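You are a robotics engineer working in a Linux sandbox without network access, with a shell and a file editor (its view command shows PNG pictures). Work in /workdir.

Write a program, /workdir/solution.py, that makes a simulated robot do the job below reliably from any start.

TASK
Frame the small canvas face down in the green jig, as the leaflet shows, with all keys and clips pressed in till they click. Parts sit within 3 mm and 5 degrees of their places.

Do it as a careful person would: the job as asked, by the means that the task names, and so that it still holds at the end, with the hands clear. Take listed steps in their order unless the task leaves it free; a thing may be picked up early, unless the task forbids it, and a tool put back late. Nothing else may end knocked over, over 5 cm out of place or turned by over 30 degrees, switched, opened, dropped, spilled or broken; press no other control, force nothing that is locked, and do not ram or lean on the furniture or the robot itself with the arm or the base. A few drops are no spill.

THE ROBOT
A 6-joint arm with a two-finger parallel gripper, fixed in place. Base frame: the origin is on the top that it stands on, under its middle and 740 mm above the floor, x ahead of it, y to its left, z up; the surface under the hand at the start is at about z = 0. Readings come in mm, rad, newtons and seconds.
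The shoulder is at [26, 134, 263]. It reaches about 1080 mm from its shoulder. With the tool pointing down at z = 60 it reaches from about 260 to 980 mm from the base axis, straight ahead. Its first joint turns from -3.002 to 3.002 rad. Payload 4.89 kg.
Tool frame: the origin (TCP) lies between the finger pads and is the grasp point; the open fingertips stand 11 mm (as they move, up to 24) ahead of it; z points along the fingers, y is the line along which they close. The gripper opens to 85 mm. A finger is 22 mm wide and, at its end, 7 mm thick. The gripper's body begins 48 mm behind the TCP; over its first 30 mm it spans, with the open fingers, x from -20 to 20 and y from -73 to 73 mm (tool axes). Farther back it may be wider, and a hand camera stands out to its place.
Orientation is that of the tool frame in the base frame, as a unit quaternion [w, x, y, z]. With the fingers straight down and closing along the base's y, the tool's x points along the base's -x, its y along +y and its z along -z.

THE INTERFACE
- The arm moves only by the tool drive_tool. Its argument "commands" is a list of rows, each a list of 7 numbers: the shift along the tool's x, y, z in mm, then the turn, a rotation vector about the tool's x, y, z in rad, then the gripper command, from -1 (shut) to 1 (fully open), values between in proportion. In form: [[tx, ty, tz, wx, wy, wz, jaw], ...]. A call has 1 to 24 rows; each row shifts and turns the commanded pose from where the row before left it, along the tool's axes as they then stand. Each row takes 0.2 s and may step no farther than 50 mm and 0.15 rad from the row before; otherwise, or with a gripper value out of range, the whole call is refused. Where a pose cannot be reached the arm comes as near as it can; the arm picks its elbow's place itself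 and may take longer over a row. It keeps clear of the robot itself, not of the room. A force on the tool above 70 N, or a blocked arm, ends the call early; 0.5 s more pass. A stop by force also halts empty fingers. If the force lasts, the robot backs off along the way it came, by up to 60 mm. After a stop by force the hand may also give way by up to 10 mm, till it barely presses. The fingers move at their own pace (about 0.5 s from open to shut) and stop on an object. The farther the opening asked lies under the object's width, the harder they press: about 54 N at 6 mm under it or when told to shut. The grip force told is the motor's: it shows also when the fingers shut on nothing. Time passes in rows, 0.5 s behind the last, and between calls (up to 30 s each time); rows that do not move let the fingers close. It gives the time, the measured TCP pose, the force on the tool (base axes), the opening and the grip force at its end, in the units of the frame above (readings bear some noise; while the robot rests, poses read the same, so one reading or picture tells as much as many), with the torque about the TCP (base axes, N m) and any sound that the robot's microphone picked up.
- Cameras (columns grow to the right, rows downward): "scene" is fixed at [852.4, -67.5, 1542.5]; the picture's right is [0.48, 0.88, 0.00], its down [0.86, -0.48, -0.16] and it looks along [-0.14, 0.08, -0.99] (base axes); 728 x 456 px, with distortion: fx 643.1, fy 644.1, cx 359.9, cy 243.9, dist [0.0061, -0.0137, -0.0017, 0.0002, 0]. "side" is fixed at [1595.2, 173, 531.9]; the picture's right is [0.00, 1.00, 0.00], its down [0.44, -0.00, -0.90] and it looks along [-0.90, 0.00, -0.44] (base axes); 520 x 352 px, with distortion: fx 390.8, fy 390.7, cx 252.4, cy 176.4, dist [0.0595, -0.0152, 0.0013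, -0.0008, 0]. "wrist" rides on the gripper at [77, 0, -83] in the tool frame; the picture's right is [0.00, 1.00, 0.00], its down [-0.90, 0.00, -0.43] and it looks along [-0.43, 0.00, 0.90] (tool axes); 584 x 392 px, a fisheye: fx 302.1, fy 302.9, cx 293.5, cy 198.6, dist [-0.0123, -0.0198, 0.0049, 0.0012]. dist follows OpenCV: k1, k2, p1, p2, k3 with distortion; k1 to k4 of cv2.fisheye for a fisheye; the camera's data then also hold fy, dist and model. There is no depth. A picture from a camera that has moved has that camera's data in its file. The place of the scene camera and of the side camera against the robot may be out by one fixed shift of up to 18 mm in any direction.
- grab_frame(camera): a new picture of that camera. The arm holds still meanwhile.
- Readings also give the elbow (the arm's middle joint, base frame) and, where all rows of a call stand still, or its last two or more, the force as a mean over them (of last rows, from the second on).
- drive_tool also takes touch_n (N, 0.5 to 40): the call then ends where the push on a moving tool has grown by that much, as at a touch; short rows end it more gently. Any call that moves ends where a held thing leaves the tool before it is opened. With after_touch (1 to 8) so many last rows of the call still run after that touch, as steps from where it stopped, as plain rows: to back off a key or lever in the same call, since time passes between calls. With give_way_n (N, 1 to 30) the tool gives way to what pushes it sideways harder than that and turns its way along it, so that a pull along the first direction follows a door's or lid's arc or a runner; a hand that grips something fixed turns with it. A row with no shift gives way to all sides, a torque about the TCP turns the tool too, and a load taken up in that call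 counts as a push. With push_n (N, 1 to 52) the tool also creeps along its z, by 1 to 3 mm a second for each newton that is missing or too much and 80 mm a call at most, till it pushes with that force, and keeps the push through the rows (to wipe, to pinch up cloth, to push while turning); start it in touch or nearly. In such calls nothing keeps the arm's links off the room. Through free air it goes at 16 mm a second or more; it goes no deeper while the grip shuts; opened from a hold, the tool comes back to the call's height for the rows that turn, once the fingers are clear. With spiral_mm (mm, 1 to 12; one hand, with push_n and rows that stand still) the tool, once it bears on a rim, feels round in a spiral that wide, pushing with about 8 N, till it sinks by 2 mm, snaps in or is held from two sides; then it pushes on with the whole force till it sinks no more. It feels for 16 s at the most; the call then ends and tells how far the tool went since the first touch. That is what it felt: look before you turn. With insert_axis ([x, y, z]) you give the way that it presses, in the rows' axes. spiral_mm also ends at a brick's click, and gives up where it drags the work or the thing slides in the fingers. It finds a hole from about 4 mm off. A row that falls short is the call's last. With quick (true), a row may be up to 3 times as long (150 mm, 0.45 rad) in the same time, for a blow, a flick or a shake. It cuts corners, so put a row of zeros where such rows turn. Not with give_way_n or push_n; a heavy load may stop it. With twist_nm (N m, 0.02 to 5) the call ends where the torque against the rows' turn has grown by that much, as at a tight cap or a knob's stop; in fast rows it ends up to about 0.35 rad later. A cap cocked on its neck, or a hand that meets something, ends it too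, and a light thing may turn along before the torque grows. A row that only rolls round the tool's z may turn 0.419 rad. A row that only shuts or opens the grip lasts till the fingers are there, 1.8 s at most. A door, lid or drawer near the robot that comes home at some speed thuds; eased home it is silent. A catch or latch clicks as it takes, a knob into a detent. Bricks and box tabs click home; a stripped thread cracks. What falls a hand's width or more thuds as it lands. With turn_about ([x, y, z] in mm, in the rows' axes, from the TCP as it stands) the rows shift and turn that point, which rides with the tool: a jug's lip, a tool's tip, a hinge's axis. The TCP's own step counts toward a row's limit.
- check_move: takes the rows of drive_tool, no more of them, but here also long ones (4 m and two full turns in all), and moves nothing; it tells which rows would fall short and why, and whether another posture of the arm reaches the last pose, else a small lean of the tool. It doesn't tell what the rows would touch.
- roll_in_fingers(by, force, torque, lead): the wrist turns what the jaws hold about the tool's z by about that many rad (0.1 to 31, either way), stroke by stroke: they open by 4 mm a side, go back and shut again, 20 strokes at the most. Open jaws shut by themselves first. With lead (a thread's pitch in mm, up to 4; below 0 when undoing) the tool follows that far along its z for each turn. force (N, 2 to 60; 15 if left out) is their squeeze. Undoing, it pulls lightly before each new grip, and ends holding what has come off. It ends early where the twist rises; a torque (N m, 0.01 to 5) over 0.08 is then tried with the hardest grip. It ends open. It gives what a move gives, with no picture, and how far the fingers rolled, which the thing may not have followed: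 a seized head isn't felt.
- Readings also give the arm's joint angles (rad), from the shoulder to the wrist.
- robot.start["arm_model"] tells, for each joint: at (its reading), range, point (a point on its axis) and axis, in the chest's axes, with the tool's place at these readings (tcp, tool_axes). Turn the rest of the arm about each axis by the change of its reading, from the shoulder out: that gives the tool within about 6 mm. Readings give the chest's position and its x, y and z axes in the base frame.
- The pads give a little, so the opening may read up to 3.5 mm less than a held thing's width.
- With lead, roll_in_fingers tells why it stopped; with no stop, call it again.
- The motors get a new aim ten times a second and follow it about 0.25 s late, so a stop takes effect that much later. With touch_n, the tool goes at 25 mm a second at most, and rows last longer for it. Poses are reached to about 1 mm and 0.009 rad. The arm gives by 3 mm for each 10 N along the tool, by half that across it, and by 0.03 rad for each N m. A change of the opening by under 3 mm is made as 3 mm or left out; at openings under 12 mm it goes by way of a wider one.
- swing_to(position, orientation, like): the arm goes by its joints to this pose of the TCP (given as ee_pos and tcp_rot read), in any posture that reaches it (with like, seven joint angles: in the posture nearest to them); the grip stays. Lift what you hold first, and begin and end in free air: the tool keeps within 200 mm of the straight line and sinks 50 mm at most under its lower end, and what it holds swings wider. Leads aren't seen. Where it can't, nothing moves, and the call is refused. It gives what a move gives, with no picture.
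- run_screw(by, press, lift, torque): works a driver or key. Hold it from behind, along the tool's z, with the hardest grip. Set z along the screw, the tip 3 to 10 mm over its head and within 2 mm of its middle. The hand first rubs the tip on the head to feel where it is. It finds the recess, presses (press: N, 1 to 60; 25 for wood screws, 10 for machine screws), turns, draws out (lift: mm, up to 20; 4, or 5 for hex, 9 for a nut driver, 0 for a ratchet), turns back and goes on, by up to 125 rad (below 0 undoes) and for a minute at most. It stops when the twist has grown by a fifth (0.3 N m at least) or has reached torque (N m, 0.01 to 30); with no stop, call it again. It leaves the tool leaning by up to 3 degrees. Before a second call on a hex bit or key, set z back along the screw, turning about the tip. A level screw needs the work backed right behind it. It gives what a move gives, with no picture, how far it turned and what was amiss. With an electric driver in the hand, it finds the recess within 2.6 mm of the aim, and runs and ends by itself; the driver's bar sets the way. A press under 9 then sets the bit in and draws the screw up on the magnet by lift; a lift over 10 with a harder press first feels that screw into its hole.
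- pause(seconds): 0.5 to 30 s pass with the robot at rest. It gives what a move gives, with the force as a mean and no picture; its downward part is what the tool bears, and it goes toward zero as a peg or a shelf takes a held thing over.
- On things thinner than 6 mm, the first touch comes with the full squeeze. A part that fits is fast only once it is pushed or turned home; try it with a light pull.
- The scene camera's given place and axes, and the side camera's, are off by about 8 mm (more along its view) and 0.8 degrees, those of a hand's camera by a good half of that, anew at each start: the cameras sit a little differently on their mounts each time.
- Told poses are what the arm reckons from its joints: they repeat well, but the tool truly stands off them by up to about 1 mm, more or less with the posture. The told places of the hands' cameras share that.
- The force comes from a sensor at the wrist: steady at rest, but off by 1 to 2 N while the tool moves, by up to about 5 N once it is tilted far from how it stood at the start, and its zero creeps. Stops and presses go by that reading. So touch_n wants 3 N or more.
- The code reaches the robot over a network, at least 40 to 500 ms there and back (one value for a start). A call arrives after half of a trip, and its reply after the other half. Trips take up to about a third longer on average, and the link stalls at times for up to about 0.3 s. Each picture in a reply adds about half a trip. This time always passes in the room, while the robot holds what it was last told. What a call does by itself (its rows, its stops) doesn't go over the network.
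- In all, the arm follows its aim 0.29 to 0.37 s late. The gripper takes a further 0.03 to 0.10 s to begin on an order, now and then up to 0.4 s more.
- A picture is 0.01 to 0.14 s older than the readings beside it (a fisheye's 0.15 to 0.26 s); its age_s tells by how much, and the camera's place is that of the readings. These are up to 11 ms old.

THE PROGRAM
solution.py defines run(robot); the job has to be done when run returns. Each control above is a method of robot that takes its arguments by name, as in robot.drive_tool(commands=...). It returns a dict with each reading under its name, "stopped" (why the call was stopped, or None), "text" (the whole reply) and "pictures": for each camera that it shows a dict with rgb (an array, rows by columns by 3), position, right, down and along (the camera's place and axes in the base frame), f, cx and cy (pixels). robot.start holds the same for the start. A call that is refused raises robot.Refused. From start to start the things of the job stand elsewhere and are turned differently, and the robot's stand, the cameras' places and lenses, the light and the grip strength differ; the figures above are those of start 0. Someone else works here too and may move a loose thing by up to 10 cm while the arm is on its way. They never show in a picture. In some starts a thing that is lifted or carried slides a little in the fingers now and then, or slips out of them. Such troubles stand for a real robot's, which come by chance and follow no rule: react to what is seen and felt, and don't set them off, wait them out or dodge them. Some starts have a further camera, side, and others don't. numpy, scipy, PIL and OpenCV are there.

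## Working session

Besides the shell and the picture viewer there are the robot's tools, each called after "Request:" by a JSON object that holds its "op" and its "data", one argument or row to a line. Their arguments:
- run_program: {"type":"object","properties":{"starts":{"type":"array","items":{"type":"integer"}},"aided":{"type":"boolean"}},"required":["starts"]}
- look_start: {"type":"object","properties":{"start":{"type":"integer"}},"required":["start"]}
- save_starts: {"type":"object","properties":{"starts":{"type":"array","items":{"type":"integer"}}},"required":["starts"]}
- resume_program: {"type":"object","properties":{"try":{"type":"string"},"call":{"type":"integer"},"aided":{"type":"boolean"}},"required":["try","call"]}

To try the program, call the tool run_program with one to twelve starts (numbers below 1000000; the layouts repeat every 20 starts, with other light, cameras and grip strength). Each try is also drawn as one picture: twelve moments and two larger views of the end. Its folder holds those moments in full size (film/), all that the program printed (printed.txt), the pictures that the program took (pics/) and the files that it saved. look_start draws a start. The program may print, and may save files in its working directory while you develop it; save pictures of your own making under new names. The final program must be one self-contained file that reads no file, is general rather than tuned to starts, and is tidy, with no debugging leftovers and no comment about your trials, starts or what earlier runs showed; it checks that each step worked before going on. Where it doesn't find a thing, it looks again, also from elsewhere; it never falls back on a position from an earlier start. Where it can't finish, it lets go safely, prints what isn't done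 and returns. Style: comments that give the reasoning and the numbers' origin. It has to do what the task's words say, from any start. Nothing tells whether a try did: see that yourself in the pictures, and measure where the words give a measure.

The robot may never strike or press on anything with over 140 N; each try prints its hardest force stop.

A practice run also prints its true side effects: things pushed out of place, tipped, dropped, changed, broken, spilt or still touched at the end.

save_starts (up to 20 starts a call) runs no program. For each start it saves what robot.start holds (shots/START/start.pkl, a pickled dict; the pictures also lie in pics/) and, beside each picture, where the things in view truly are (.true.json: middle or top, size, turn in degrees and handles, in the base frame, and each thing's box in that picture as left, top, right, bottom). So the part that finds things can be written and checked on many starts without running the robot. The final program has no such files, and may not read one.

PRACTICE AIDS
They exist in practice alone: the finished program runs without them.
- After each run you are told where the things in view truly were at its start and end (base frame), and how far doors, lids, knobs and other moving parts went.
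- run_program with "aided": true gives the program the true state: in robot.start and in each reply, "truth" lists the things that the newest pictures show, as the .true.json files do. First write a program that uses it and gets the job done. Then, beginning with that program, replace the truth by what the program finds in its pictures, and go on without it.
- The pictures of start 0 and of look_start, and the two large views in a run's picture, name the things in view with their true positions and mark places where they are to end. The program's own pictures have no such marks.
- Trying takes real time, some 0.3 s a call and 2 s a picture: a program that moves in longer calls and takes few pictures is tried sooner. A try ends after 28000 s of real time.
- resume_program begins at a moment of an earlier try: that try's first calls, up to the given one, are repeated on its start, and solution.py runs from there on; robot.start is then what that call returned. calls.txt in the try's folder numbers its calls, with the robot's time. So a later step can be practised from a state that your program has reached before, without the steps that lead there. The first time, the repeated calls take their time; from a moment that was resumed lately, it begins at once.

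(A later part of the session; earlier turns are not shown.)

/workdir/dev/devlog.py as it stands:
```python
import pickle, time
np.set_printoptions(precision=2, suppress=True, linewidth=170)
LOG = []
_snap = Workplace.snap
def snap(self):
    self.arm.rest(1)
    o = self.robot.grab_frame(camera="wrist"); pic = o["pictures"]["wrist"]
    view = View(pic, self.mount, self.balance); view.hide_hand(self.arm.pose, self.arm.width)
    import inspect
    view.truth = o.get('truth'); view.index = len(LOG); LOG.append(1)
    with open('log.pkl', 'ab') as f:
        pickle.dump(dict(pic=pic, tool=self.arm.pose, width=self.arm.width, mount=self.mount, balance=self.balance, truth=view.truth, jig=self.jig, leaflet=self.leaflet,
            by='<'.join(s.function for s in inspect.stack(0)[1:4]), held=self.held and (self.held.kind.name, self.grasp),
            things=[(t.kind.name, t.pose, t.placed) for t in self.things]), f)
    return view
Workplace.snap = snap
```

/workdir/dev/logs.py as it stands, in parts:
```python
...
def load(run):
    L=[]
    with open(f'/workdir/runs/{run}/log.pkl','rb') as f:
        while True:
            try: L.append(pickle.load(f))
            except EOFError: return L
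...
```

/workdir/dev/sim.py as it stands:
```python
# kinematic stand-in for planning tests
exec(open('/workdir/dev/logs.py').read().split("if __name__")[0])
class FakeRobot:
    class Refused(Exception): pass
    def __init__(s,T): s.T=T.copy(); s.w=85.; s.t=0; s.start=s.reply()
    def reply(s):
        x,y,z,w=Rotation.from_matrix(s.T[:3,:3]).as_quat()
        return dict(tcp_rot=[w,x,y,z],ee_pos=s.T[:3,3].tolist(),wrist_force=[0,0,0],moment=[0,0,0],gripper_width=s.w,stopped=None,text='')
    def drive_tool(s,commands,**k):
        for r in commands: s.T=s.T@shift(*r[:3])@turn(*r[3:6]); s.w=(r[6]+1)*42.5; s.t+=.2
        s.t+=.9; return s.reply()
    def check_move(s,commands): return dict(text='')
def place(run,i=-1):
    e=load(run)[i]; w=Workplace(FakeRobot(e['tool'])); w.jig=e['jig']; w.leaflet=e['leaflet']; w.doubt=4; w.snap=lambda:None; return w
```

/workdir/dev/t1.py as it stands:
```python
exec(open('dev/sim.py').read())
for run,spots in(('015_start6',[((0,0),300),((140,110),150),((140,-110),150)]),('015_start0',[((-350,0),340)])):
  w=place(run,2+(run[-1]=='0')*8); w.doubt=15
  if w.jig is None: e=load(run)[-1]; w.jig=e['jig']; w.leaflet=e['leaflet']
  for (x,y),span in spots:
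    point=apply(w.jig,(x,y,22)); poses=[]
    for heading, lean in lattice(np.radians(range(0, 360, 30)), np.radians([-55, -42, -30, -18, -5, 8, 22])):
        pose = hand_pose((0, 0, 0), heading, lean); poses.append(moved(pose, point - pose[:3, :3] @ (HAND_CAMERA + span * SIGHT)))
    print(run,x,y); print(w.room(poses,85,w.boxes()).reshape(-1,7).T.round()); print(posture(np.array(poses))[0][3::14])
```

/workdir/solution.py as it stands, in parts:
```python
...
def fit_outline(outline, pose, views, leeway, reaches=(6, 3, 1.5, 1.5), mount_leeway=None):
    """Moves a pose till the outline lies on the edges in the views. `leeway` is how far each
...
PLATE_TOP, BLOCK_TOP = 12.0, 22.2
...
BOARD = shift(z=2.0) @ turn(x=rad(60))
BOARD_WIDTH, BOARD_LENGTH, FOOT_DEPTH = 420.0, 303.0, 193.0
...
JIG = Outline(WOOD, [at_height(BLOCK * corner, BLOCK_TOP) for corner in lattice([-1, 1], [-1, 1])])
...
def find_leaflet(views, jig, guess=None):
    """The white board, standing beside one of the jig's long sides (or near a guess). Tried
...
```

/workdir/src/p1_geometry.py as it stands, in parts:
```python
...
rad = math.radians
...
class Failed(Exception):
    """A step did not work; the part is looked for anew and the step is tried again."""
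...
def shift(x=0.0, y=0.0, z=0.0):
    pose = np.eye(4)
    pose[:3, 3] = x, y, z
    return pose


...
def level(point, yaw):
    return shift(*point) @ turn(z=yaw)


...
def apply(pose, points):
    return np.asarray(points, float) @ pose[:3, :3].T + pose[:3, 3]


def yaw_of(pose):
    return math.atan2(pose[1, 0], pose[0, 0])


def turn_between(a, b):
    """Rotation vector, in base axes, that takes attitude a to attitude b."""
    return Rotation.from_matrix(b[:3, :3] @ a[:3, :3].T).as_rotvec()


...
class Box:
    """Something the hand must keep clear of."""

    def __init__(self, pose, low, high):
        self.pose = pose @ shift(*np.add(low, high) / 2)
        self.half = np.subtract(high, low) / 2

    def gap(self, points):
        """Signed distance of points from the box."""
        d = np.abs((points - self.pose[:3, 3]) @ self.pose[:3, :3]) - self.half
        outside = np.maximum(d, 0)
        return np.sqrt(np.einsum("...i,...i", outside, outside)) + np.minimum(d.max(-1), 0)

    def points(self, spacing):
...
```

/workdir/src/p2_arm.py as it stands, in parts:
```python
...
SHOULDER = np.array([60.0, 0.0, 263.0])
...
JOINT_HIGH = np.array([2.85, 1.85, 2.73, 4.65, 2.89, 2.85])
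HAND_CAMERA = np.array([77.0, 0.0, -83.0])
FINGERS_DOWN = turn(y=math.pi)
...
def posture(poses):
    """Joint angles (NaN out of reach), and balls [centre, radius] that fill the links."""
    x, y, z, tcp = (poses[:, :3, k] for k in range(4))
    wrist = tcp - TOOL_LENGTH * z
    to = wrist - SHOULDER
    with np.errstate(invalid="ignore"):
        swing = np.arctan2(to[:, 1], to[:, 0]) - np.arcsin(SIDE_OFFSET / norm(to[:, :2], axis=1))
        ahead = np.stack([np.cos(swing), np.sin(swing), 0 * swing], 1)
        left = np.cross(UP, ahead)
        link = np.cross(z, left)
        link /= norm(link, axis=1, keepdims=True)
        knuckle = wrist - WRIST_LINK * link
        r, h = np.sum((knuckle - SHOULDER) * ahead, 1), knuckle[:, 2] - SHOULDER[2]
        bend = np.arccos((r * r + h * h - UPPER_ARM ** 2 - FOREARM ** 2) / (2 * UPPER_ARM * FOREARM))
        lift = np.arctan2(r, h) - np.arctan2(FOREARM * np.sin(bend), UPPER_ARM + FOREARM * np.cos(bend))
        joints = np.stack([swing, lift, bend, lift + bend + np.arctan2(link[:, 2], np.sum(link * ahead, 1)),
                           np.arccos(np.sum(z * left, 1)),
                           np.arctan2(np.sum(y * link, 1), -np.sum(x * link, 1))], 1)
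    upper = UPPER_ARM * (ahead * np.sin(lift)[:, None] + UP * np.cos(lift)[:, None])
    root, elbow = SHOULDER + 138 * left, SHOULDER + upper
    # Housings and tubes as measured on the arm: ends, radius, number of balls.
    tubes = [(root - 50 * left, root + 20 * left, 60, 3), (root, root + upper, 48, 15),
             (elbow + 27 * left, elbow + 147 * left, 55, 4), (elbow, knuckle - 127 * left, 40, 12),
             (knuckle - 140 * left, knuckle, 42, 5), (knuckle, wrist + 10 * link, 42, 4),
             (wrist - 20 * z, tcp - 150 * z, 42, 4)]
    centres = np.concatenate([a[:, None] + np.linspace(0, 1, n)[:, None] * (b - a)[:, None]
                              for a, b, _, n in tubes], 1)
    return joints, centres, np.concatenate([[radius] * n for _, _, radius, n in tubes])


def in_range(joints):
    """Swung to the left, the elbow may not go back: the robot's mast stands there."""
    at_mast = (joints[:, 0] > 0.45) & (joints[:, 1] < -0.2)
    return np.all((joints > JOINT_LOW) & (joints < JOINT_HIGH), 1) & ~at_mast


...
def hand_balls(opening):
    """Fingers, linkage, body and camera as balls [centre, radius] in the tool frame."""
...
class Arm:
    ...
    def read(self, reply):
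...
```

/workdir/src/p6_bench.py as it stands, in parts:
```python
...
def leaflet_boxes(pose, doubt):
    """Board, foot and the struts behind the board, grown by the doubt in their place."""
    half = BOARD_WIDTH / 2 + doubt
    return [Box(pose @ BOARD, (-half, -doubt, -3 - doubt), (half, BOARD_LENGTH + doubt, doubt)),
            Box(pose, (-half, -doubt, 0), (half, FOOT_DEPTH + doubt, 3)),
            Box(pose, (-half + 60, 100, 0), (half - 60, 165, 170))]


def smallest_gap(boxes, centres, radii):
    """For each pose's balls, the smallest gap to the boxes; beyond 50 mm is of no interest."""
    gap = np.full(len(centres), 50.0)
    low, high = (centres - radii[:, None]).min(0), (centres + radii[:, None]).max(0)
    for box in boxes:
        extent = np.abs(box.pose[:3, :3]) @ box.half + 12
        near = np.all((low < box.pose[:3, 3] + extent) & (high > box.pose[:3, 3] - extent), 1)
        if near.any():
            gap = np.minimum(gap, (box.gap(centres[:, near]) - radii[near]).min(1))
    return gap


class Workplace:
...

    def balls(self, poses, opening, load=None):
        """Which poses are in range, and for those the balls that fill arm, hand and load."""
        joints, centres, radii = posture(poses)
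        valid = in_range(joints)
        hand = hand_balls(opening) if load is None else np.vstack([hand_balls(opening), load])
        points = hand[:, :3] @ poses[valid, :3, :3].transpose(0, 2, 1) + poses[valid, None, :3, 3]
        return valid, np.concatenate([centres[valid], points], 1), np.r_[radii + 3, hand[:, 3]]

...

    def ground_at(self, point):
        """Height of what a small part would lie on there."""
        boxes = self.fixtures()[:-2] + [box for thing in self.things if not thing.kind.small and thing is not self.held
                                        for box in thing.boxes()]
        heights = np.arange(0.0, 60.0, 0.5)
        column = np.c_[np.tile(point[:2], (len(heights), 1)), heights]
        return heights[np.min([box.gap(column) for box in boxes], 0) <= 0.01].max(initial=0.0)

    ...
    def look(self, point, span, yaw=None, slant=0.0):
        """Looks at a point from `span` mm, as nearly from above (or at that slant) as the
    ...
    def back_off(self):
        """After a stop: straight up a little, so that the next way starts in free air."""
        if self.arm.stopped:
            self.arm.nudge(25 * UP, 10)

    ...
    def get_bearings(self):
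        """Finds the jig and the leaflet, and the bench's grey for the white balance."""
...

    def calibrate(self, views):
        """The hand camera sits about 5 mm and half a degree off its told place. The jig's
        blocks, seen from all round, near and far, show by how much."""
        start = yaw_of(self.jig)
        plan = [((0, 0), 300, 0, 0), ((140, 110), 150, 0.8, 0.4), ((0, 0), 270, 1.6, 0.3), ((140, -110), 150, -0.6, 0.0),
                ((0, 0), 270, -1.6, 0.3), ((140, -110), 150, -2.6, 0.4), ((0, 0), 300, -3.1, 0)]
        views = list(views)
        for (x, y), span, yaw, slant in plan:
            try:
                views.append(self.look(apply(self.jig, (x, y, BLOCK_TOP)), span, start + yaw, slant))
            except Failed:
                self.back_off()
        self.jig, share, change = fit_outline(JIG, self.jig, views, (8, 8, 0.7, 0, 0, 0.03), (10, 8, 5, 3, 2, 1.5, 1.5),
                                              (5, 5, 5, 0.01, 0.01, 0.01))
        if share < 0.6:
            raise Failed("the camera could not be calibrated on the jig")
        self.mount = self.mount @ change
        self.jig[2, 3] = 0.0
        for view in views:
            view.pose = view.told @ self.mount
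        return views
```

```bash
cd /workdir && python3 - <<'EOF'
s=open('src/p1_geometry.py').read()
s=s.replace('''    def __init__(self, pose, low, high):
        self.pose = pose @ shift(*np.add(low, high) / 2)
        self.half = np.subtract(high, low) / 2
''','''    def __init__(self, pose, low, high, margin=0.0):
        self.pose = pose @ shift(*np.add(low, high) / 2)
        self.half = np.subtract(high, low) / 2
        self.margin = margin
        self.extent = np.abs(self.pose[:3, :3]) @ self.half + margin  # along the base axes
''')
s=s.replace("+ np.minimum(d.max(-1), 0)\n","+ np.minimum(d.max(-1), 0) - self.margin\n")
open('src/p1_geometry.py','w').write(s)
s=open('src/p6_bench.py').read()
s=s.replace('''    half = BOARD_WIDTH / 2 + doubt
    return [Box(pose @ BOARD, (-half, -doubt, -3 - doubt), (half, BOARD_LENGTH + doubt, doubt)),
            Box(pose, (-half, -doubt, 0), (half, FOOT_DEPTH + doubt, 3)),
''','''    half = BOARD_WIDTH / 2
    return [Box(pose @ BOARD, (-half, 0, -3), (half, BOARD_LENGTH, 0), doubt),
            Box(pose, (-half - doubt, -doubt, 0), (half + doubt, FOOT_DEPTH + doubt, 3)),
''')
s=s.replace('''        extent = np.abs(box.pose[:3, :3]) @ box.half + 12
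        near = np.all((low < box.pose[:3, 3] + extent) & (high > box.pose[:3, 3] - extent), 1)
''','''        near = np.all((low < box.pose[:3, 3] + box.extent + 12) & (high > box.pose[:3, 3] - box.extent - 12), 1)
''')
s=s.replace("low, high = (centres - radii[:, None]).min(0), (centres + radii[:, None]).max(0)","low, high = (centres - radii[:, None]).min(0), (centres + radii[:, None]).max(0)")
old=s[s.index("    def balls(self"):s.index("    def ground_at")]
new='''    def swing_range(self, boxes):
        """How far the first joint can turn either way before the shoulder, which sticks out
        at the height of the leaflet's top, would meet something."""
        now = posture(self.arm.aim[None])[0][0, 0]
        swings = now + 0.01 * np.arange(-300, 301)
        shoulder = SHOULDER + SHOULDER_OFFSET * np.c_[-np.sin(swings), np.cos(swings), 0 * swings]
        gap = np.min([box.gap(shoulder) for box in boxes if box.pose[2, 3] + box.extent[2] > 160], 0)
        blocked = swings[gap < min(SHOULDER_RADIUS + LINK_MARGIN, gap[300] - 0.5)]
        return blocked[blocked < now].max(initial=-3), blocked[blocked > now].min(initial=3)

    def room(self, poses, opening, boxes, load=None):
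        """The smallest gap between the robot and anything else at each pose; -99 out of range.
        `load` are balls [centre, radius] in the tool frame that go with the hand."""
        poses = np.asarray(poses)
        joints, centres, radii = posture(poses)
        least, most = self.swing_range(boxes)
        valid = in_range(joints) & (joints[:, 0] > least) & (joints[:, 0] < most)
        gap = np.full(len(poses), -99.0)
        if valid.any():
            hand = hand_balls(opening) if load is None else np.vstack([hand_balls(opening), load])
            points = hand[:, :3] @ poses[valid, :3, :3].transpose(0, 2, 1) + poses[valid, None, :3, 3]
            centres, radii = np.concatenate([centres[valid], points], 1), np.r_[radii + LINK_MARGIN, hand[:, 3]]
            gap[valid] = np.minimum(smallest_gap(boxes, centres, radii), (centres[..., 2] - radii).min(1))
        return gap

'''
s=s.replace(old,new)
old=s[s.index("    def calibrate"):]
new='''    def calibrate(self, views):
        """The hand camera sits about 5 mm and half a degree off its told place. The jig's
        blocks, seen from all round, near and far, show by how much. Looks that are barred by
        the doubt in the leaflet's place are made up for once that is known better."""
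        plan = [((0, 0), 300, 0, 0), ((140, 110), 150, 0.8, 0.4), ((0, 0), 270, 1.6, 0.3), ((140, -110), 150, -0.6, 0.0),
                ((0, 0), 270, -1.6, 0.3), ((140, -110), 150, -2.6, 0.4), ((0, 0), 300, -3.1, 0)]
        high, views = views, list(views)
        for _ in range(2):
            barred = []
            for (x, y), span, yaw, slant in plan:
                try:
                    views.append(self.look(apply(self.jig, (x, y, BLOCK_TOP)), span, yaw_of(self.jig) + yaw, slant))
                except Failed:
                    self.back_off()
                    barred.append(((x, y), span, yaw, slant))
            self.jig, share, change = fit_outline(JIG, self.jig, views, (8, 8, 0.7, 0, 0, 0.03),
                                                  (10, 8, 5, 3, 2, 1.5, 1.5), (5, 5, 5, 0.01, 0.01, 0.01))
            self.mount = self.mount @ change
            self.jig[2, 3] = 0.0
            for view in views:
                view.pose = view.told @ self.mount
            self.leaflet, _ = find_leaflet(high, self.jig, self.leaflet)
            self.doubt, plan = 4.0, barred
        if share < 0.6:
            raise Failed("the camera could not be calibrated on the jig")
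        return views
'''
s=s.replace(old,new)
open('src/p6_bench.py','w').write(s)
s=open('src/p2_arm.py').read()
s=s.replace("HAND_CAMERA =","SHOULDER_OFFSET, SHOULDER_RADIUS, LINK_MARGIN = 158.0, 60.0, 3.0\nHAND_CAMERA =",1)
s=s.replace("(root - 50 * left, root + 20 * left, 60, 3)","(root - 50 * left, SHOULDER + SHOULDER_OFFSET * left, SHOULDER_RADIUS, 3)")
open('src/p2_arm.py','w').write(s)
EOF
cat > dev/ex11.py <<'EOF'
def run(robot):
    w=Workplace(robot); t=time.time()
    V=w.get_bearings()
    V2=w.calibrate(V); print('jig',w.jig[:2,3],math.degrees(yaw_of(w.jig)),len(V2),w.mount[:3,3],1e3*turn_between(np.eye(4),w.mount),w.balance)
    print('leaf',apply(w.leaflet,(0,96.5,0)),math.degrees(yaw_of(w.leaflet)))
    for x,y in ((120,160),(380,300),(400,0),(-300,0)):
        try: w.look(apply(w.jig,(x,y,0)),340)
        except Failed as e: print(x,y,e)
EOF
cat src/p*.py dev/devlog.py dev/ex11.py > solution.py; python3 dev/t1.py | head -3
```

```text
015_start6 0 0
[[  3. -99. -99. -99. -99. -99. -99. -99. -99.  50.  50.  27.]
 [  1. -99. -99. -99. -99. -99. -99. -99. -99.  50.  40.  19.]
```

Request:
{"op": "run_program", "data": {
  "starts": [8,9,10,12,13,14,15,16,17,18,19],
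  "aided": true
}}

```text
start 8: the program ran to its end; ended at 113 s after 60 calls; force stops 0; side effects: none; picture: runs/016_start8/film.png
truly, at the start (base frame, mm): long frame moulding middle [458.0, -78.0, 12.0], turned 139.0 degrees; short frame moulding middle [324.0, -170.0, 12.0], turned 135.0 degrees; long frame moulding middle [373.0, -101.0, 12.0], turned -47.0 degrees; short frame moulding middle [258.0, -190.0, 12.0], turned 135.0 degrees; small canvas middle [949.0, 349.0, 9.0], turned -134.0 degrees; dovetail key middle [564.0, 381.0, 8.0], turned -139.0 degrees; canvas clip middle [840.0, 450.0, 7.0], turned -178.0 degrees; dovetail key middle [848.0, 92.0, 8.0], turned 33.0 degrees; canvas clip middle [568.0, 531.0, 7.0], turned 95.0 degrees; dovetail key middle [852.0, 221.0, 8.0], turned -155.0 degrees; canvas clip middle [699.0, 353.0, 7.0], turned -19.0 degrees; dovetail key middle [870.0, 568.0, 8.0], turned 118.0 degrees; canvas clip middle [636.0, 612.0, 7.0], turned -162.0 degrees; leaflet middle [315.0, 259.0, 133.0], turned 49.0 degrees; clip holder middle [728.0, 488.0, 8.0], turned 45.0 degrees
truly, at the end (base frame, mm): long frame moulding middle [458.0, -78.0, 12.0], turned 139.0 degrees; short frame moulding middle [324.0, -170.0, 12.0], turned 135.0 degrees; long frame moulding middle [373.0, -101.0, 12.0], turned -47.0 degrees; short frame moulding middle [258.0, -190.0, 12.0], turned 135.0 degrees; small canvas middle [949.0, 349.0, 9.0], turned -134.0 degrees; dovetail key middle [564.0, 381.0, 8.0], turned -139.0 degrees; canvas clip middle [840.0, 450.0, 7.0], turned -178.0 degrees; dovetail key middle [848.0, 92.0, 8.0], turned 33.0 degrees; canvas clip middle [568.0, 531.0, 7.0], turned 95.0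 degrees; dovetail key middle [852.0, 221.0, 8.0], turned -155.0 degrees; canvas clip middle [699.0, 353.0, 7.0], turned -19.0 degrees; dovetail key middle [870.0, 568.0, 8.0], turned 118.0 degrees; canvas clip middle [636.0, 612.0, 7.0], turned -162.0 degrees; leaflet middle [320.0, 256.0, 133.0], turned 51.0 degrees
jig [597.99 109.64] 44.95108984484614 10 [-1.87 -2.58 -2.96] [ 7.31 -2.72  2.31] [0.7  0.76 0.83]
leaf [316.25 259.02   0.  ] 49.04414327106919

start 9: the program ran to its end; ended at 68 s after 56 calls; force stops 0; side effects: none; picture: runs/016_start9/film.png
truly, at the start (base frame, mm): long frame moulding middle [323.0, 272.0, 12.0], turned -10.0 degrees; short frame moulding middle [352.0, 109.0, 12.0], turned 180.0 degrees; long frame moulding middle [377.0, 184.0, 12.0], turned 2.0 degrees; short frame moulding middle [393.0, 43.0, 12.0], turned 4.0 degrees; small canvas middle [465.0, 872.0, 9.0], turned -89.0 degrees; dovetail key middle [291.0, 965.0, 8.0], turned 119.0 degrees; canvas clip middle [176.0, 461.0, 7.0], turned 30.0 degrees; dovetail key middle [234.0, 748.0, 8.0], turned 12.0 degrees; canvas clip middle [-17.0, 777.0, 7.0], turned 113.0 degrees; dovetail key middle [290.0, 804.0, 8.0], turned 73.0 degrees; canvas clip middle [71.0, 694.0, 7.0], turned 67.0 degrees; dovetail key middle [277.0, 900.0, 8.0], turned -75.0 degrees; canvas clip middle [98.0, 755.0, 7.0], turned -10.0 degrees; leaflet middle [8.0, 430.0, 133.0], turned 97.0 degrees
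truly, at the end (base frame, mm): long frame moulding middle [323.0, 272.0, 12.0], turned -10.0 degrees; short frame moulding middle [352.0, 109.0, 12.0], turned 180.0 degrees; long frame moulding middle [377.0, 184.0, 12.0], turned 2.0 degrees; short frame moulding middle [393.0, 43.0, 12.0], turned 4.0 degrees; small canvas middle [465.0, 872.0, 9.0], turned -89.0 degrees; dovetail key middle [291.0, 965.0, 8.0], turned 119.0 degrees; canvas clip middle [176.0, 461.0, 7.0], turned 30.0 degrees; dovetail key middle [234.0, 748.0, 8.0], turned 12.0 degrees; canvas clip middle [-17.0, 777.0, 7.0], turned 113.0 degrees; dovetail key middle [290.0, 804.0, 8.0], turned 73.0 degrees; canvas clip middle [71.0, 694.0, 7.0], turned 67.0 degrees; dovetail key middle [277.0, 900.0, 8.0], turned -75.0 degrees; canvas clip middle [98.0, 755.0, 7.0], turned -10.0 degrees
jig [345.89 499.76] 89.98592808048046 10 [ 2.79  2.06 -2.94] [-6.55  0.98  5.89] [0.84 0.9  0.96]
leaf [  9.28 429.41   0.  ] 96.81740085072448

start 10: the program ran to its end; ended at 101 s after 80 calls; force stops 0; side effects: none; picture: runs/016_start10/film.png
truly, at the start (base frame, mm): long frame moulding middle [369.0, 240.0, 12.0], turned 51.0 degrees; short frame moulding middle [289.0, -138.0, 12.0], turned 133.0 degrees; long frame moulding middle [310.0, -18.0, 12.0], turned -57.0 degrees; short frame moulding middle [249.0, -217.0, 12.0], turned -41.0 degrees; small canvas middle [870.0, 380.0, 9.0], turned -132.0 degrees; dovetail key middle [774.0, 237.0, 8.0], turned -179.0 degrees; canvas clip middle [861.0, 606.0, 7.0], turned -4.0 degrees; dovetail key middle [502.0, 388.0, 8.0], turned -122.0 degrees; canvas clip middle [705.0, 640.0, 7.0], turned -41.0 degrees; dovetail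 key middle [759.0, 499.0, 8.0], turned 124.0 degrees; canvas clip middle [675.0, 396.0, 7.0], turned -92.0 degrees; dovetail key middle [550.0, 493.0, 8.0], turned -57.0 degrees; canvas clip middle [734.0, 440.0, 7.0], turned -138.0 degrees; proof sheet middle [0.0, 707.0, 160.0], its own corners [[179.0, 738.0, 160.0], [31.0, 886.0, 160.0], [-179.0, 676.0, 160.0], [-31.0, 528.0, 160.0]], 100% lying open; leaflet middle [280.0, 373.0, 133.0], turned 44.0 degrees
truly, at the end (base frame, mm): long frame moulding middle [369.0, 240.0, 12.0], turned 51.0 degrees; short frame moulding middle [289.0, -138.0, 12.0], turned 133.0 degrees; long frame moulding middle [310.0, -18.0, 12.0], turned -57.0 degrees; short frame moulding middle [249.0, -217.0, 12.0], turned -41.0 degrees; small canvas middle [870.0, 380.0, 9.0], turned -132.0 degrees; dovetail key middle [774.0, 237.0, 8.0], turned -179.0 degrees; canvas clip middle [861.0, 606.0, 7.0], turned -4.0 degrees; dovetail key middle [502.0, 388.0, 8.0], turned -122.0 degrees; canvas clip middle [705.0, 640.0, 7.0], turned -41.0 degrees; dovetail key middle [759.0, 499.0, 8.0], turned 124.0 degrees; canvas clip middle [675.0, 396.0, 7.0], turned -92.0 degrees; dovetail key middle [550.0, 493.0, 8.0], turned -57.0 degrees; canvas clip middle [734.0, 440.0, 7.0], turned -138.0 degrees
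jig [562.19 145.46] 44.94821360165074 10 [-4.61  2.42 -2.09] [-7.28 11.04  4.2 ] [0.88 0.96 1.  ]
leaf [280.01 373.49   0.  ] 43.73527713678787

start 12: the program ran to its end; ended at 82 s after 68 calls; force stops 0; side effects: none; picture: runs/016_start12/film.png
truly, at the start (base frame, mm): long frame moulding middle [350.0, 160.0, 12.0], turned 179.0 degrees; short frame moulding middle [391.0, 12.0, 12.0], turned -179.0 degrees; long frame moulding middle [321.0, 94.0, 12.0], turned 2.0 degrees; short frame moulding middle [418.0, -68.0, 12.0], turned -1.0 degrees; small canvas middle [426.0, 749.0, 9.0], turned 90.0 degrees; dovetail key middle [275.0, 779.0, 8.0], turned -113.0 degrees; canvas clip middle [127.0, 443.0, 7.0], turned 154.0 degrees; dovetail key middle [267.0, 670.0, 8.0], turned -61.0 degrees; canvas clip middle [58.0, 892.0, 7.0], turned 76.0 degrees; dovetail key middle [93.0, 716.0, 8.0], turned 96.0 degrees; canvas clip middle [267.0, 586.0, 9.0], turned 70.0 degrees; dovetail key middle [121.0, 561.0, 8.0], turned -150.0 degrees; canvas clip middle [27.0, 685.0, 7.0], turned 128.0 degrees; leaflet middle [-14.0, 410.0, 133.0], turned 91.0 degrees; clip holder middle [170.0, 760.0, 8.0], turned 90.0 degrees
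truly, at the end (base frame, mm): long frame moulding middle [350.0, 160.0, 12.0], turned 179.0 degrees; short frame moulding middle [391.0, 12.0, 12.0], turned -179.0 degrees; long frame moulding middle [321.0, 94.0, 12.0], turned 2.0 degrees; short frame moulding middle [418.0, -68.0, 12.0], turned -1.0 degrees; small canvas middle [426.0, 749.0, 9.0], turned 90.0 degrees; dovetail key middle [275.0, 779.0, 8.0], turned -113.0 degrees; canvas clip middle [127.0, 443.0, 7.0], turned 154.0 degrees; dovetail key middle [267.0, 670.0, 8.0], turned -61.0 degrees; canvas clip middle [58.0, 892.0, 7.0], turned 76.0 degrees; dovetail key middle [93.0, 716.0, 8.0], turned 96.0 degrees; canvas clip middle [267.0, 586.0, 9.0], turned 70.0 degrees; dovetail key middle [121.0, 561.0, 8.0], turned -150.0 degrees; canvas clip middle [27.0, 685.0, 7.0], turned 128.0 degrees
jig [344.94 399.41] 89.97122889013858 10 [-2.94  0.44 -4.36] [6.87 3.43 8.55] [0.83 0.88 0.93]
leaf [-13.58 409.33   0.  ] 90.80897309357313

start 13: the program ran to its end; ended at 84 s after 56 calls; force stops 0; side effects: none; picture: runs/016_start13/film.png
truly, at the start (base frame, mm): long frame moulding middle [462.0, -79.0, 12.0], turned 131.0 degrees; short frame moulding middle [351.0, -198.0, 12.0], turned 132.0 degrees; long frame moulding middle [398.0, -130.0, 12.0], turned -45.0 degrees; short frame moulding middle [271.0, -259.0, 12.0], turned 130.0 degrees; small canvas middle [867.0, 304.0, 9.0], turned -42.0 degrees; dovetail key middle [686.0, 369.0, 8.0], turned 55.0 degrees; canvas clip middle [636.0, 651.0, 7.0], turned 11.0 degrees; dovetail key middle [666.0, 535.0, 8.0], turned 84.0 degrees; canvas clip middle [559.0, 305.0, 7.0], turned -41.0 degrees; dovetail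 key middle [970.0, 490.0, 8.0], turned 59.0 degrees; canvas clip middle [613.0, 479.0, 7.0], turned -46.0 degrees; dovetail key middle [879.0, 529.0, 8.0], turned 126.0 degrees; canvas clip middle [599.0, 350.0, 7.0], turned -172.0 degrees; leaflet middle [373.0, 331.0, 133.0], turned 46.0 degrees
truly, at the end (base frame, mm): long frame moulding middle [462.0, -79.0, 12.0], turned 131.0 degrees; short frame moulding middle [351.0, -198.0, 12.0], turned 132.0 degrees; long frame moulding middle [398.0, -130.0, 12.0], turned -45.0 degrees; short frame moulding middle [271.0, -259.0, 12.0], turned 130.0 degrees; small canvas middle [867.0, 304.0, 9.0], turned -42.0 degrees; dovetail key middle [686.0, 369.0, 8.0], turned 55.0 degrees; canvas clip middle [636.0, 651.0, 7.0], turned 11.0 degrees; dovetail key middle [666.0, 535.0, 8.0], turned 84.0 degrees; canvas clip middle [559.0, 305.0, 7.0], turned -41.0 degrees; dovetail key middle [970.0, 490.0, 8.0], turned 59.0 degrees; canvas clip middle [613.0, 479.0, 7.0], turned -46.0 degrees; dovetail key middle [879.0, 529.0, 8.0], turned 126.0 degrees; canvas clip middle [599.0, 350.0, 7.0], turned -172.0 degrees
jig [597.35 109.99] 44.995284303268306 10 [-0.    4.22  8.61] [4.29 3.69 4.74] [0.81 0.9  0.96]
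leaf [373.18 330.68   0.  ] 46.21807475610599

start 14: the program ran to its end; ended at 84 s after 56 calls; force stops 0; side effects: none; picture: runs/016_start14/film.png
truly, at the start (base frame, mm): long frame moulding middle [337.0, 269.0, 12.0], turned 176.0 degrees; short frame moulding middle [335.0, 104.0, 12.0], turned 180.0 degrees; long frame moulding middle [335.0, 167.0, 12.0], turned -1.0 degrees; short frame moulding middle [405.0, 23.0, 12.0], turned -11.0 degrees; small canvas middle [386.0, 933.0, 9.0], turned -1.0 degrees; dovetail key middle [177.0, 670.0, 8.0], turned -50.0 degrees; canvas clip middle [267.0, 789.0, 7.0], turned 78.0 degrees; dovetail key middle [35.0, 739.0, 8.0], turned -170.0 degrees; canvas clip middle [97.0, 861.0, 7.0], turned 154.0 degrees; dovetail key middle [128.0, 707.0, 8.0], turned 149.0 degrees; canvas clip middle [211.0, 740.0, 7.0], turned -101.0 degrees; dovetail key middle [429.0, 765.0, 8.0], turned 89.0 degrees; canvas clip middle [139.0, 555.0, 7.0], turned 61.0 degrees
truly, at the end (base frame, mm): long frame moulding middle [337.0, 269.0, 12.0], turned 176.0 degrees; short frame moulding middle [335.0, 104.0, 12.0], turned 180.0 degrees; long frame moulding middle [335.0, 167.0, 12.0], turned -1.0 degrees; short frame moulding middle [405.0, 23.0, 12.0], turned -11.0 degrees; small canvas middle [386.0, 933.0, 9.0], turned -1.0 degrees; dovetail key middle [177.0, 670.0, 8.0], turned -50.0 degrees; canvas clip middle [267.0, 789.0, 7.0], turned 78.0 degrees; dovetail key middle [35.0, 739.0, 8.0], turned -170.0 degrees; canvas clip middle [97.0, 861.0, 7.0], turned 154.0 degrees; dovetail key middle [128.0, 707.0, 8.0], turned 149.0 degrees; canvas clip middle [211.0, 740.0, 7.0], turned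 -101.0 degrees; dovetail key middle [429.0, 765.0, 8.0], turned 89.0 degrees; canvas clip middle [139.0, 555.0, 7.0], turned 61.0 degrees
jig [345.57 500.07] 89.9699862967926 10 [-0.43  2.76  5.91] [ 1.74  0.77 13.06] [0.78 0.83 0.9 ]
leaf [ -6.86 478.23   0.  ] 91.39203200844062

start 15: the program ran to its end; ended at 76 s after 58 calls; force stops 0; side effects: none; picture: runs/016_start15/film.png
truly, at the start (base frame, mm): long frame moulding middle [397.0, -14.0, 12.0], turned 129.0 degrees; short frame moulding middle [335.0, -175.0, 12.0], turned 127.0 degrees; long frame moulding middle [404.0, -133.0, 12.0], turned -46.0 degrees; short frame moulding middle [259.0, -264.0, 12.0], turned -28.0 degrees; small canvas middle [913.0, 327.0, 9.0], turned 39.0 degrees; dovetail key middle [809.0, 464.0, 8.0], turned 96.0 degrees; canvas clip middle [569.0, 348.0, 7.0], turned -99.0 degrees; dovetail key middle [879.0, 576.0, 8.0], turned 123.0 degrees; canvas clip middle [789.0, 221.0, 7.0], turned -120.0 degrees; dovetail key middle [850.0, 144.0, 8.0], turned -17.0 degrees; canvas clip middle [581.0, 575.0, 7.0], turned -160.0 degrees; dovetail key middle [585.0, 451.0, 8.0], turned -129.0 degrees; canvas clip middle [502.0, 301.0, 7.0], turned 24.0 degrees; leaflet middle [298.0, 316.0, 133.0], turned 45.0 degrees; clip holder middle [728.0, 488.0, 8.0], turned 45.0 degrees
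truly, at the end (base frame, mm): long frame moulding middle [397.0, -14.0, 12.0], turned 129.0 degrees; short frame moulding middle [335.0, -175.0, 12.0], turned 127.0 degrees; long frame moulding middle [404.0, -133.0, 12.0], turned -46.0 degrees; short frame moulding middle [259.0, -264.0, 12.0], turned -28.0 degrees; small canvas middle [913.0, 327.0, 9.0], turned 39.0 degrees; dovetail key middle [809.0, 464.0, 8.0], turned 96.0 degrees; canvas clip middle [569.0, 348.0, 7.0], turned -99.0 degrees; dovetail key middle [879.0, 576.0, 8.0], turned 123.0 degrees; canvas clip middle [789.0, 221.0, 7.0], turned -120.0 degrees; dovetail key middle [850.0, 144.0, 8.0], turned -17.0 degrees; canvas clip middle [581.0, 575.0, 7.0], turned -160.0 degrees; dovetail key middle [585.0, 451.0, 8.0], turned -129.0 degrees; canvas clip middle [502.0, 301.0, 7.0], turned 24.0 degrees; leaflet middle [305.0, 322.0, 133.0], turned 44.0 degrees
jig [597.63 109.56] 44.974425887466346 10 [-2.29 -3.34 -0.29] [-8.51  4.69 -9.04] [0.52 0.58 0.61]
leaf [299.24 315.61   0.  ] 44.96701198658438

start 16: the program ran to its end; ended at 98 s after 68 calls; force stops 0; side effects: none; picture: runs/016_start16/film.png
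truly, at the start (base frame, mm): long frame moulding middle [372.0, 155.0, 12.0], turned -4.0 degrees; short frame moulding middle [353.0, 10.0, 12.0], turned -176.0 degrees; long frame moulding middle [334.0, 80.0, 12.0], turned 0.0 degrees; short frame moulding middle [369.0, -111.0, 12.0], turned 4.0 degrees; small canvas middle [426.0, 773.0, 9.0], turned 96.0 degrees; dovetail key middle [129.0, 453.0, 8.0], turned -39.0 degrees; canvas clip middle [128.0, 622.0, 7.0], turned 47.0 degrees; dovetail key middle [281.0, 619.0, 8.0], turned -26.0 degrees; canvas clip middle [376.0, 586.0, 9.0], turned 70.0 degrees; dovetail key middle [128.0, 935.0, 8.0], turned 0.0 degrees; canvas clip middle [36.0, 673.0, 7.0], turned -63.0 degrees; dovetail key middle [107.0, 891.0, 8.0], turned 6.0 degrees; canvas clip middle [258.0, 737.0, 7.0], turned 13.0 degrees; leaflet middle [-14.0, 406.0, 133.0], turned 90.0 degrees; proof sheet middle [-450.0, 400.0, 160.0], its own corners [[-345.0, 549.0, 160.0], [-555.0, 549.0, 160.0], [-555.0, 252.0, 160.0], [-345.0, 252.0, 160.0]], 100% lying open
truly, at the end (base frame, mm): long frame moulding middle [372.0, 155.0, 12.0], turned -4.0 degrees; short frame moulding middle [353.0, 10.0, 12.0], turned -176.0 degrees; long frame moulding middle [334.0, 80.0, 12.0], turned 0.0 degrees; short frame moulding middle [369.0, -111.0, 12.0], turned 4.0 degrees; small canvas middle [426.0, 773.0, 9.0], turned 96.0 degrees; dovetail key middle [129.0, 453.0, 8.0], turned -39.0 degrees; canvas clip middle [128.0, 622.0, 7.0], turned 47.0 degrees; dovetail key middle [281.0, 619.0, 8.0], turned -26.0 degrees; canvas clip middle [376.0, 586.0, 9.0], turned 70.0 degrees; dovetail key middle [128.0, 935.0, 8.0], turned 0.0 degrees; canvas clip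 middle [36.0, 673.0, 7.0], turned -63.0 degrees; dovetail key middle [107.0, 891.0, 8.0], turned 6.0 degrees; canvas clip middle [258.0, 737.0, 7.0], turned 13.0 degrees
jig [345.12 400.39] 89.8988262367102 10 [3.96 2.7  1.3 ] [ 0.46 11.78 -1.98] [0.79 0.86 0.92]
leaf [-13.23 406.83   0.  ] 90.05645816764903

start 17: the program ran to its end; ended at 72 s after 57 calls; force stops 0; side effects: none; picture: runs/016_start17/film.png
truly, at the start (base frame, mm): long frame moulding middle [399.0, -10.0, 12.0], turned 128.0 degrees; short frame moulding middle [321.0, -163.0, 12.0], turned 141.0 degrees; long frame moulding middle [292.0, -23.0, 12.0], turned -44.0 degrees; short frame moulding middle [241.0, -222.0, 12.0], turned -54.0 degrees; small canvas middle [927.0, 317.0, 9.0], turned 46.0 degrees; dovetail key middle [859.0, 562.0, 8.0], turned 133.0 degrees; canvas clip middle [847.0, 468.0, 7.0], turned -16.0 degrees; dovetail key middle [518.0, 317.0, 8.0], turned -118.0 degrees; canvas clip middle [726.0, 337.0, 7.0], turned -110.0 degrees; dovetail key middle [905.0, 594.0, 8.0], turned 166.0 degrees; canvas clip middle [606.0, 497.0, 7.0], turned -175.0 degrees; dovetail key middle [595.0, 394.0, 8.0], turned -48.0 degrees; canvas clip middle [718.0, 617.0, 7.0], turned 172.0 degrees
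truly, at the end (base frame, mm): long frame moulding middle [399.0, -10.0, 12.0], turned 128.0 degrees; short frame moulding middle [321.0, -163.0, 12.0], turned 141.0 degrees; long frame moulding middle [292.0, -23.0, 12.0], turned -44.0 degrees; short frame moulding middle [241.0, -222.0, 12.0], turned -54.0 degrees; small canvas middle [927.0, 317.0, 9.0], turned 46.0 degrees; dovetail key middle [859.0, 562.0, 8.0], turned 133.0 degrees; canvas clip middle [847.0, 468.0, 7.0], turned -16.0 degrees; dovetail key middle [518.0, 317.0, 8.0], turned -118.0 degrees; canvas clip middle [726.0, 337.0, 7.0], turned -110.0 degrees; dovetail key middle [905.0, 594.0, 8.0], turned 166.0 degrees; canvas clip middle [606.0, 497.0, 7.0], turned -175.0 degrees; dovetail key middle [595.0, 394.0, 8.0], turned -48.0 degrees; canvas clip middle [718.0, 617.0, 7.0], turned 172.0 degrees; leaflet middle [325.0, 320.0, 133.0], turned 43.0 degrees
jig [597.32 109.  ] 45.11095808360513 10 [-2.89 -1.47  2.47] [ 1.59  2.48 -6.65] [0.76 0.8  0.79]
leaf [324.42 316.8    0.  ] 42.60405334417048

start 18: the program ran to its end; ended at 105 s after 71 calls; force stops 0; side effects: none; picture: runs/016_start18/film.png
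truly, at the start (base frame, mm): long frame moulding middle [369.0, -65.0, 12.0], turned 127.0 degrees; short frame moulding middle [263.0, -192.0, 12.0], turned 133.0 degrees; long frame moulding middle [344.0, -169.0, 12.0], turned -44.0 degrees; short frame moulding middle [238.0, -271.0, 12.0], turned -50.0 degrees; small canvas middle [840.0, 291.0, 9.0], turned -124.0 degrees; dovetail key middle [518.0, 257.0, 8.0], turned 93.0 degrees; canvas clip middle [904.0, 519.0, 7.0], turned -160.0 degrees; dovetail key middle [525.0, 456.0, 8.0], turned -113.0 degrees; canvas clip middle [507.0, 311.0, 7.0], turned -35.0 degrees; dovetail key middle [646.0, 319.0, 8.0], turned 116.0 degrees; canvas clip middle [947.0, 466.0, 7.0], turned -106.0 degrees; dovetail key middle [486.0, 397.0, 8.0], turned 169.0 degrees; canvas clip middle [706.0, 610.0, 7.0], turned 21.0 degrees; leaflet middle [309.0, 259.0, 133.0], turned 47.0 degrees; proof sheet middle [0.0, 636.0, 160.0], its own corners [[179.0, 667.0, 160.0], [31.0, 816.0, 160.0], [-179.0, 606.0, 160.0], [-31.0, 457.0, 160.0]], 100% lying open
truly, at the end (base frame, mm): long frame moulding middle [369.0, -65.0, 12.0], turned 127.0 degrees; short frame moulding middle [263.0, -192.0, 12.0], turned 133.0 degrees; long frame moulding middle [344.0, -169.0, 12.0], turned -44.0 degrees; short frame moulding middle [238.0, -271.0, 12.0], turned -50.0 degrees; small canvas middle [840.0, 291.0, 9.0], turned -124.0 degrees; dovetail key middle [518.0, 257.0, 8.0], turned 93.0 degrees; canvas clip middle [904.0, 519.0, 7.0], turned -160.0 degrees; dovetail key middle [525.0, 456.0, 8.0], turned -113.0 degrees; canvas clip middle [510.0, 310.0, 7.0], turned -45.0 degrees; dovetail key middle [646.0, 319.0, 8.0], turned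 116.0 degrees; canvas clip middle [947.0, 466.0, 7.0], turned -106.0 degrees; dovetail key middle [493.0, 406.0, 8.0], turned -176.0 degrees; canvas clip middle [706.0, 610.0, 7.0], turned 21.0 degrees; leaflet middle [327.0, 258.0, 133.0], turned 49.0 degrees
jig [562.19  74.86] 44.983145884278365 10 [-3.75 -2.31 -4.26] [-7.07  6.41 -2.57] [0.62 0.7  0.72]
leaf [309.74 259.52   0.  ] 46.85199315084124

start 19: the program ran to its end; ended at 89 s after 68 calls; force stops 0; side effects: none; picture: runs/016_start19/film.png
truly, at the start (base frame, mm): long frame moulding middle [439.0, -44.0, 12.0], turned 138.0 degrees; short frame moulding middle [263.0, -116.0, 12.0], turned 135.0 degrees; long frame moulding middle [339.0, -94.0, 12.0], turned -47.0 degrees; short frame moulding middle [237.0, -251.0, 12.0], turned -31.0 degrees; small canvas middle [934.0, 397.0, 9.0], turned 59.0 degrees; dovetail key middle [517.0, 382.0, 8.0], turned -85.0 degrees; canvas clip middle [513.0, 565.0, 7.0], turned 9.0 degrees; dovetail key middle [677.0, 317.0, 8.0], turned -49.0 degrees; canvas clip middle [713.0, 379.0, 7.0], turned -111.0 degrees; dovetail key middle [588.0, 640.0, 8.0], turned 0.0 degrees; canvas clip middle [652.0, 639.0, 7.0], turned -43.0 degrees; dovetail key middle [832.0, 256.0, 8.0], turned -43.0 degrees; canvas clip middle [795.0, 225.0, 7.0], turned 11.0 degrees; leaflet middle [301.0, 406.0, 133.0], turned 45.0 degrees; proof sheet middle [0.0, 707.0, 160.0], its own corners [[179.0, 738.0, 160.0], [31.0, 886.0, 160.0], [-179.0, 676.0, 160.0], [-31.0, 528.0, 160.0]], 100% lying open
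truly, at the end (base frame, mm): long frame moulding middle [439.0, -44.0, 12.0], turned 138.0 degrees; short frame moulding middle [263.0, -116.0, 12.0], turned 135.0 degrees; long frame moulding middle [339.0, -94.0, 12.0], turned -47.0 degrees; short frame moulding middle [237.0, -251.0, 12.0], turned -31.0 degrees; small canvas middle [934.0, 397.0, 9.0], turned 59.0 degrees; dovetail key middle [517.0, 382.0, 8.0], turned -85.0 degrees; canvas clip middle [513.0, 565.0, 7.0], turned 9.0 degrees; dovetail key middle [677.0, 317.0, 8.0], turned -49.0 degrees; canvas clip middle [713.0, 379.0, 7.0], turned -111.0 degrees; dovetail key middle [588.0, 640.0, 8.0], turned 0.0 degrees; canvas clip middle [652.0, 639.0, 7.0], turned -43.0 degrees; dovetail key middle [832.0, 256.0, 8.0], turned -43.0 degrees; canvas clip middle [795.0, 225.0, 7.0], turned 11.0 degrees
jig [561.83 145.72] 44.95508140812711 10 [-2.82  4.03  8.13] [-5.59  5.97  6.14] [0.55 0.67 0.79]
leaf [301.47 406.25   0.  ] 45.097235342573505
```

```bash
cd /workdir && cat > dev/t2.py <<'EOF'
exec(open('dev/sim.py').read())
for s in (8,15,18):
    L=load(f'016_start{s}'); d=pickle.load(open(f'shots/{s}/start.pkl','rb')); print(s,d['joint angles'],[k for k in d])
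    tl=[t for e in L for t in e['truth'] if t['name']=='leaflet'][0]
    leaf=level([*tl['centre'][:2],0],rad(tl['yaw']))@shift(y=-96.5); B=leaflet_boxes(leaf,0)[0]
    for i,e in enumerate(L):
        q,c,r=posture(e['tool'][None]); g=B.gap(c[0])-r
        print(i,e['by'][:20],q[0],'gap',g.min().round(),g.argmin(),[(t['centre'],t['yaw']) for t in e['truth'] if t['name']=='leaflet'])
EOF
python3 dev/t2.py
```

```text
8 [0.304, 0.283, 0.0, 1.484, 1.766, 1.571, 0.304] ['stopped', 'text', 'time_s', 'ee_pos', 'tcp_rot', 'wrist_force', 'moment', 'gripper_width', 'gripper_force', 'joint angles', 'elbow', 'chest position', 'chest axes', 'pictures', 'arm_model']
0 look_round<get_beari [0.3  0.07 1.57 1.63 1.57 2.1 ] gap 52.0 1 [([315.0, 259.0, 133.0], 49.0)]
1 look_round<get_beari [0.3  0.07 1.57 1.64 1.57 0.  ] gap 52.0 1 [([315.0, 259.0, 133.0], 49.0)]
2 look_round<get_beari [ 0.3   0.07  1.57  1.63  1.57 -2.1 ] gap 52.0 1 [([315.0, 259.0, 133.0], 49.0)]
3 look<calibrate<run [ 0.1   0.47  1.55  1.77  1.77 -0.66] gap 27.0 1 [([315.0, 259.0, 133.0], 49.0)]
4 look<calibrate<run [ 0.56  0.95  1.28  1.78  2.17 -0.87] gap 52.0 7 [([315.0, 259.0, 133.0], 49.0)]
5 look<calibrate<run [ 0.28  0.28  2.22  2.77  2.02 -2.14] gap 50.0 1 [([315.0, 259.0, 133.0], 49.0)]
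6 look<calibrate<run [ 0.23  0.84  1.57  2.58  2.07 -1.9 ] gap 25.0 6 [([315.0, 259.0, 133.0], 49.0)]
7 look<calibrate<run [0.06 0.27 1.99 2.32 1.7  1.1 ] gap 23.0 1 [([319.0, 257.0, 133.0], 50.0)]
8 look<calibrate<run [ 0.27  0.9   1.74  3.06  2.19 -2.23] gap 24.0 6 [([319.0, 257.0, 133.0], 50.0)]
9 look<calibrate<run [0.07 0.36 1.73 2.01 1.69 2.17] gap 24.0 1 [([319.0, 257.0, 133.0], 50.0)]
10 look<run<<module> [0.15 0.15 2.07 2.42 1.33 2.27] gap 33.0 1 [([319.0, 257.0, 133.0], 50.0)]
11 look<run<<module> [0.55 0.64 1.36 2.28 1.42 2.67] gap 76.0 6 []
12 look<run<<module> [0.2  0.86 0.95 2.03 1.34 2.31] gap 20.0 5 []
13 look<run<<module> [ 0.21 -0.13  2.62  2.55  2.3  -1.64] gap 41.0 1 [([320.0, 256.0, 133.0], 51.0)]
15 [0.201, 0.25, 0.0, 1.527, 1.777, 1.571, 0.201] ['stopped', 'text', 'time_s', 'ee_pos', 'tcp_rot', 'wrist_force', 'moment', 'gripper_width', 'gripper_force', 'joint angles', 'elbow', 'chest position', 'chest axes', 'pictures', 'arm_model']
0 look_round<get_beari [0.2  0.07 1.57 1.63 1.57 2.09] gap 36.0 2 [([298.0, 316.0, 133.0], 45.0)]
1 look_round<get_beari [0.2  0.07 1.57 1.64 1.57 0.  ] gap 36.0 2 [([298.0, 316.0, 133.0], 45.0)]
2 look_round<get_beari [ 0.2   0.07  1.57  1.63  1.57 -2.1 ] gap 36.0 2 [([298.0, 316.0, 133.0], 45.0)]
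3 look<calibrate<run [ 0.1   0.46  1.56  1.78  1.77 -0.66] gap 22.0 2 [([298.0, 316.0, 133.0], 45.0)]
4 look<calibrate<run [ 0.56  0.95  1.28  1.79  2.17 -0.87] gap 40.0 7 [([298.0, 316.0, 133.0], 45.0)]
5 look<calibrate<run [ 0.28  0.28  2.22  2.78  2.03 -2.14] gap 49.0 2 [([298.0, 316.0, 133.0], 45.0)]
6 look<calibrate<run [ 0.1   1.02  0.97  1.75  1.77 -0.66] gap 22.0 2 []
7 look<calibrate<run [0.07 0.29 1.94 2.26 1.71 1.37] gap 18.0 2 [([305.0, 322.0, 133.0], 44.0)]
8 look<calibrate<run [0.1  0.87 1.28 2.   1.93 1.95] gap 23.0 2 []
9 look<calibrate<run [0.07 0.35 1.74 2.01 1.69 2.17] gap 19.0 2 [([305.0, 322.0, 133.0], 44.0)]
10 look<run<<module> [0.15 0.14 2.07 2.42 1.33 2.27] gap 29.0 2 [([305.0, 322.0, 133.0], 44.0)]
11 look<run<<module> [0.55 0.64 1.36 2.28 1.43 2.67] gap 73.0 6 [([305.0, 322.0, 133.0], 44.0)]
12 look<run<<module> [0.2  0.86 0.95 2.02 1.34 2.32] gap 32.0 5 []
13 look<run<<module> [ 0.21 -0.13  2.62  2.55  2.3  -1.64] gap 38.0 2 [([305.0, 322.0, 133.0], 44.0)]
18 [0.745, 0.052, 0.0, 1.986, 2.039, 1.571, 0.745] ['stopped', 'text', 'time_s', 'ee_pos', 'tcp_rot', 'wrist_force', 'moment', 'gripper_width', 'gripper_force', 'joint angles', 'elbow', 'chest position', 'chest axes', 'pictures', 'arm_model']
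0 look_round<get_beari [0.75 0.07 1.57 1.63 1.57 2.1 ] gap 87.0 0 [([309.0, 259.0, 133.0], 47.0)]
1 look_round<get_beari [0.75 0.07 1.57 1.64 1.57 0.01] gap 87.0 0 [([309.0, 259.0, 133.0], 47.0)]
2 look_round<get_beari [ 0.75  0.07  1.57  1.63  1.57 -2.1 ] gap 87.0 0 [([309.0, 259.0, 133.0], 47.0)]
3 look_round<get_beari [ 0.3   0.07  1.56  1.63  1.57 -2.1 ] gap 43.0 1 [([309.0, 259.0, 133.0], 47.0)]
4 look_round<get_beari [ 0.3   0.07  1.57  1.64  1.57 -0.  ] gap 44.0 1 [([309.0, 259.0, 133.0], 47.0)]
5 look_round<get_beari [0.3  0.07 1.56 1.63 1.57 2.1 ] gap 43.0 1 [([309.0, 259.0, 133.0], 47.0)]
6 look<calibrate<run [ 0.13  0.56  1.44  1.57  1.88 -0.58] gap 23.0 4 [([315.0, 259.0, 133.0], 48.0)]
7 look<calibrate<run [ 0.55  0.86  1.48  1.9   2.18 -0.89] gap 47.0 38 [([315.0, 259.0, 133.0], 48.0)]
8 look<calibrate<run [ 0.22  0.19  2.35  2.85  2.01 -2.2 ] gap 34.0 1 [([315.0, 259.0, 133.0], 48.0)]
9 look<calibrate<run [0.14 0.15 2.31 2.69 1.87 0.88] gap 24.0 1 [([315.0, 259.0, 133.0], 48.0)]
10 look<calibrate<run [0.16 0.44 1.64 1.84 1.86 2.29] gap 26.0 1 [([315.0, 259.0, 133.0], 48.0)]
11 look<calibrate<run [ 0.2   0.87  1.42  2.18  2.08 -1.34] gap 12.0 5 [([327.0, 258.0, 133.0], 49.0)]
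12 look<calibrate<run [ 0.22  0.85  1.89  3.19  2.17 -2.27] gap 16.0 5 [([327.0, 258.0, 133.0], 49.0)]
13 look<run<<module> [ 0.49  0.21  1.96  2.27  1.87 -1.88] gap 65.0 0 [([327.0, 258.0, 133.0], 49.0)]
14 look<run<<module> [ 0.77  0.8   1.01  1.82  1.89 -1.59] gap 81.0 6 [([327.0, 258.0, 133.0], 49.0)]
15 look<run<<module> [ 0.4   0.89  0.87  1.88  1.86 -1.98] gap 30.0 6 []
16 look<run<<module> [ 0.1  -0.11  2.55  2.35  2.29 -1.43] gap 19.0 1 [([327.0, 258.0, 133.0], 49.0)]
```

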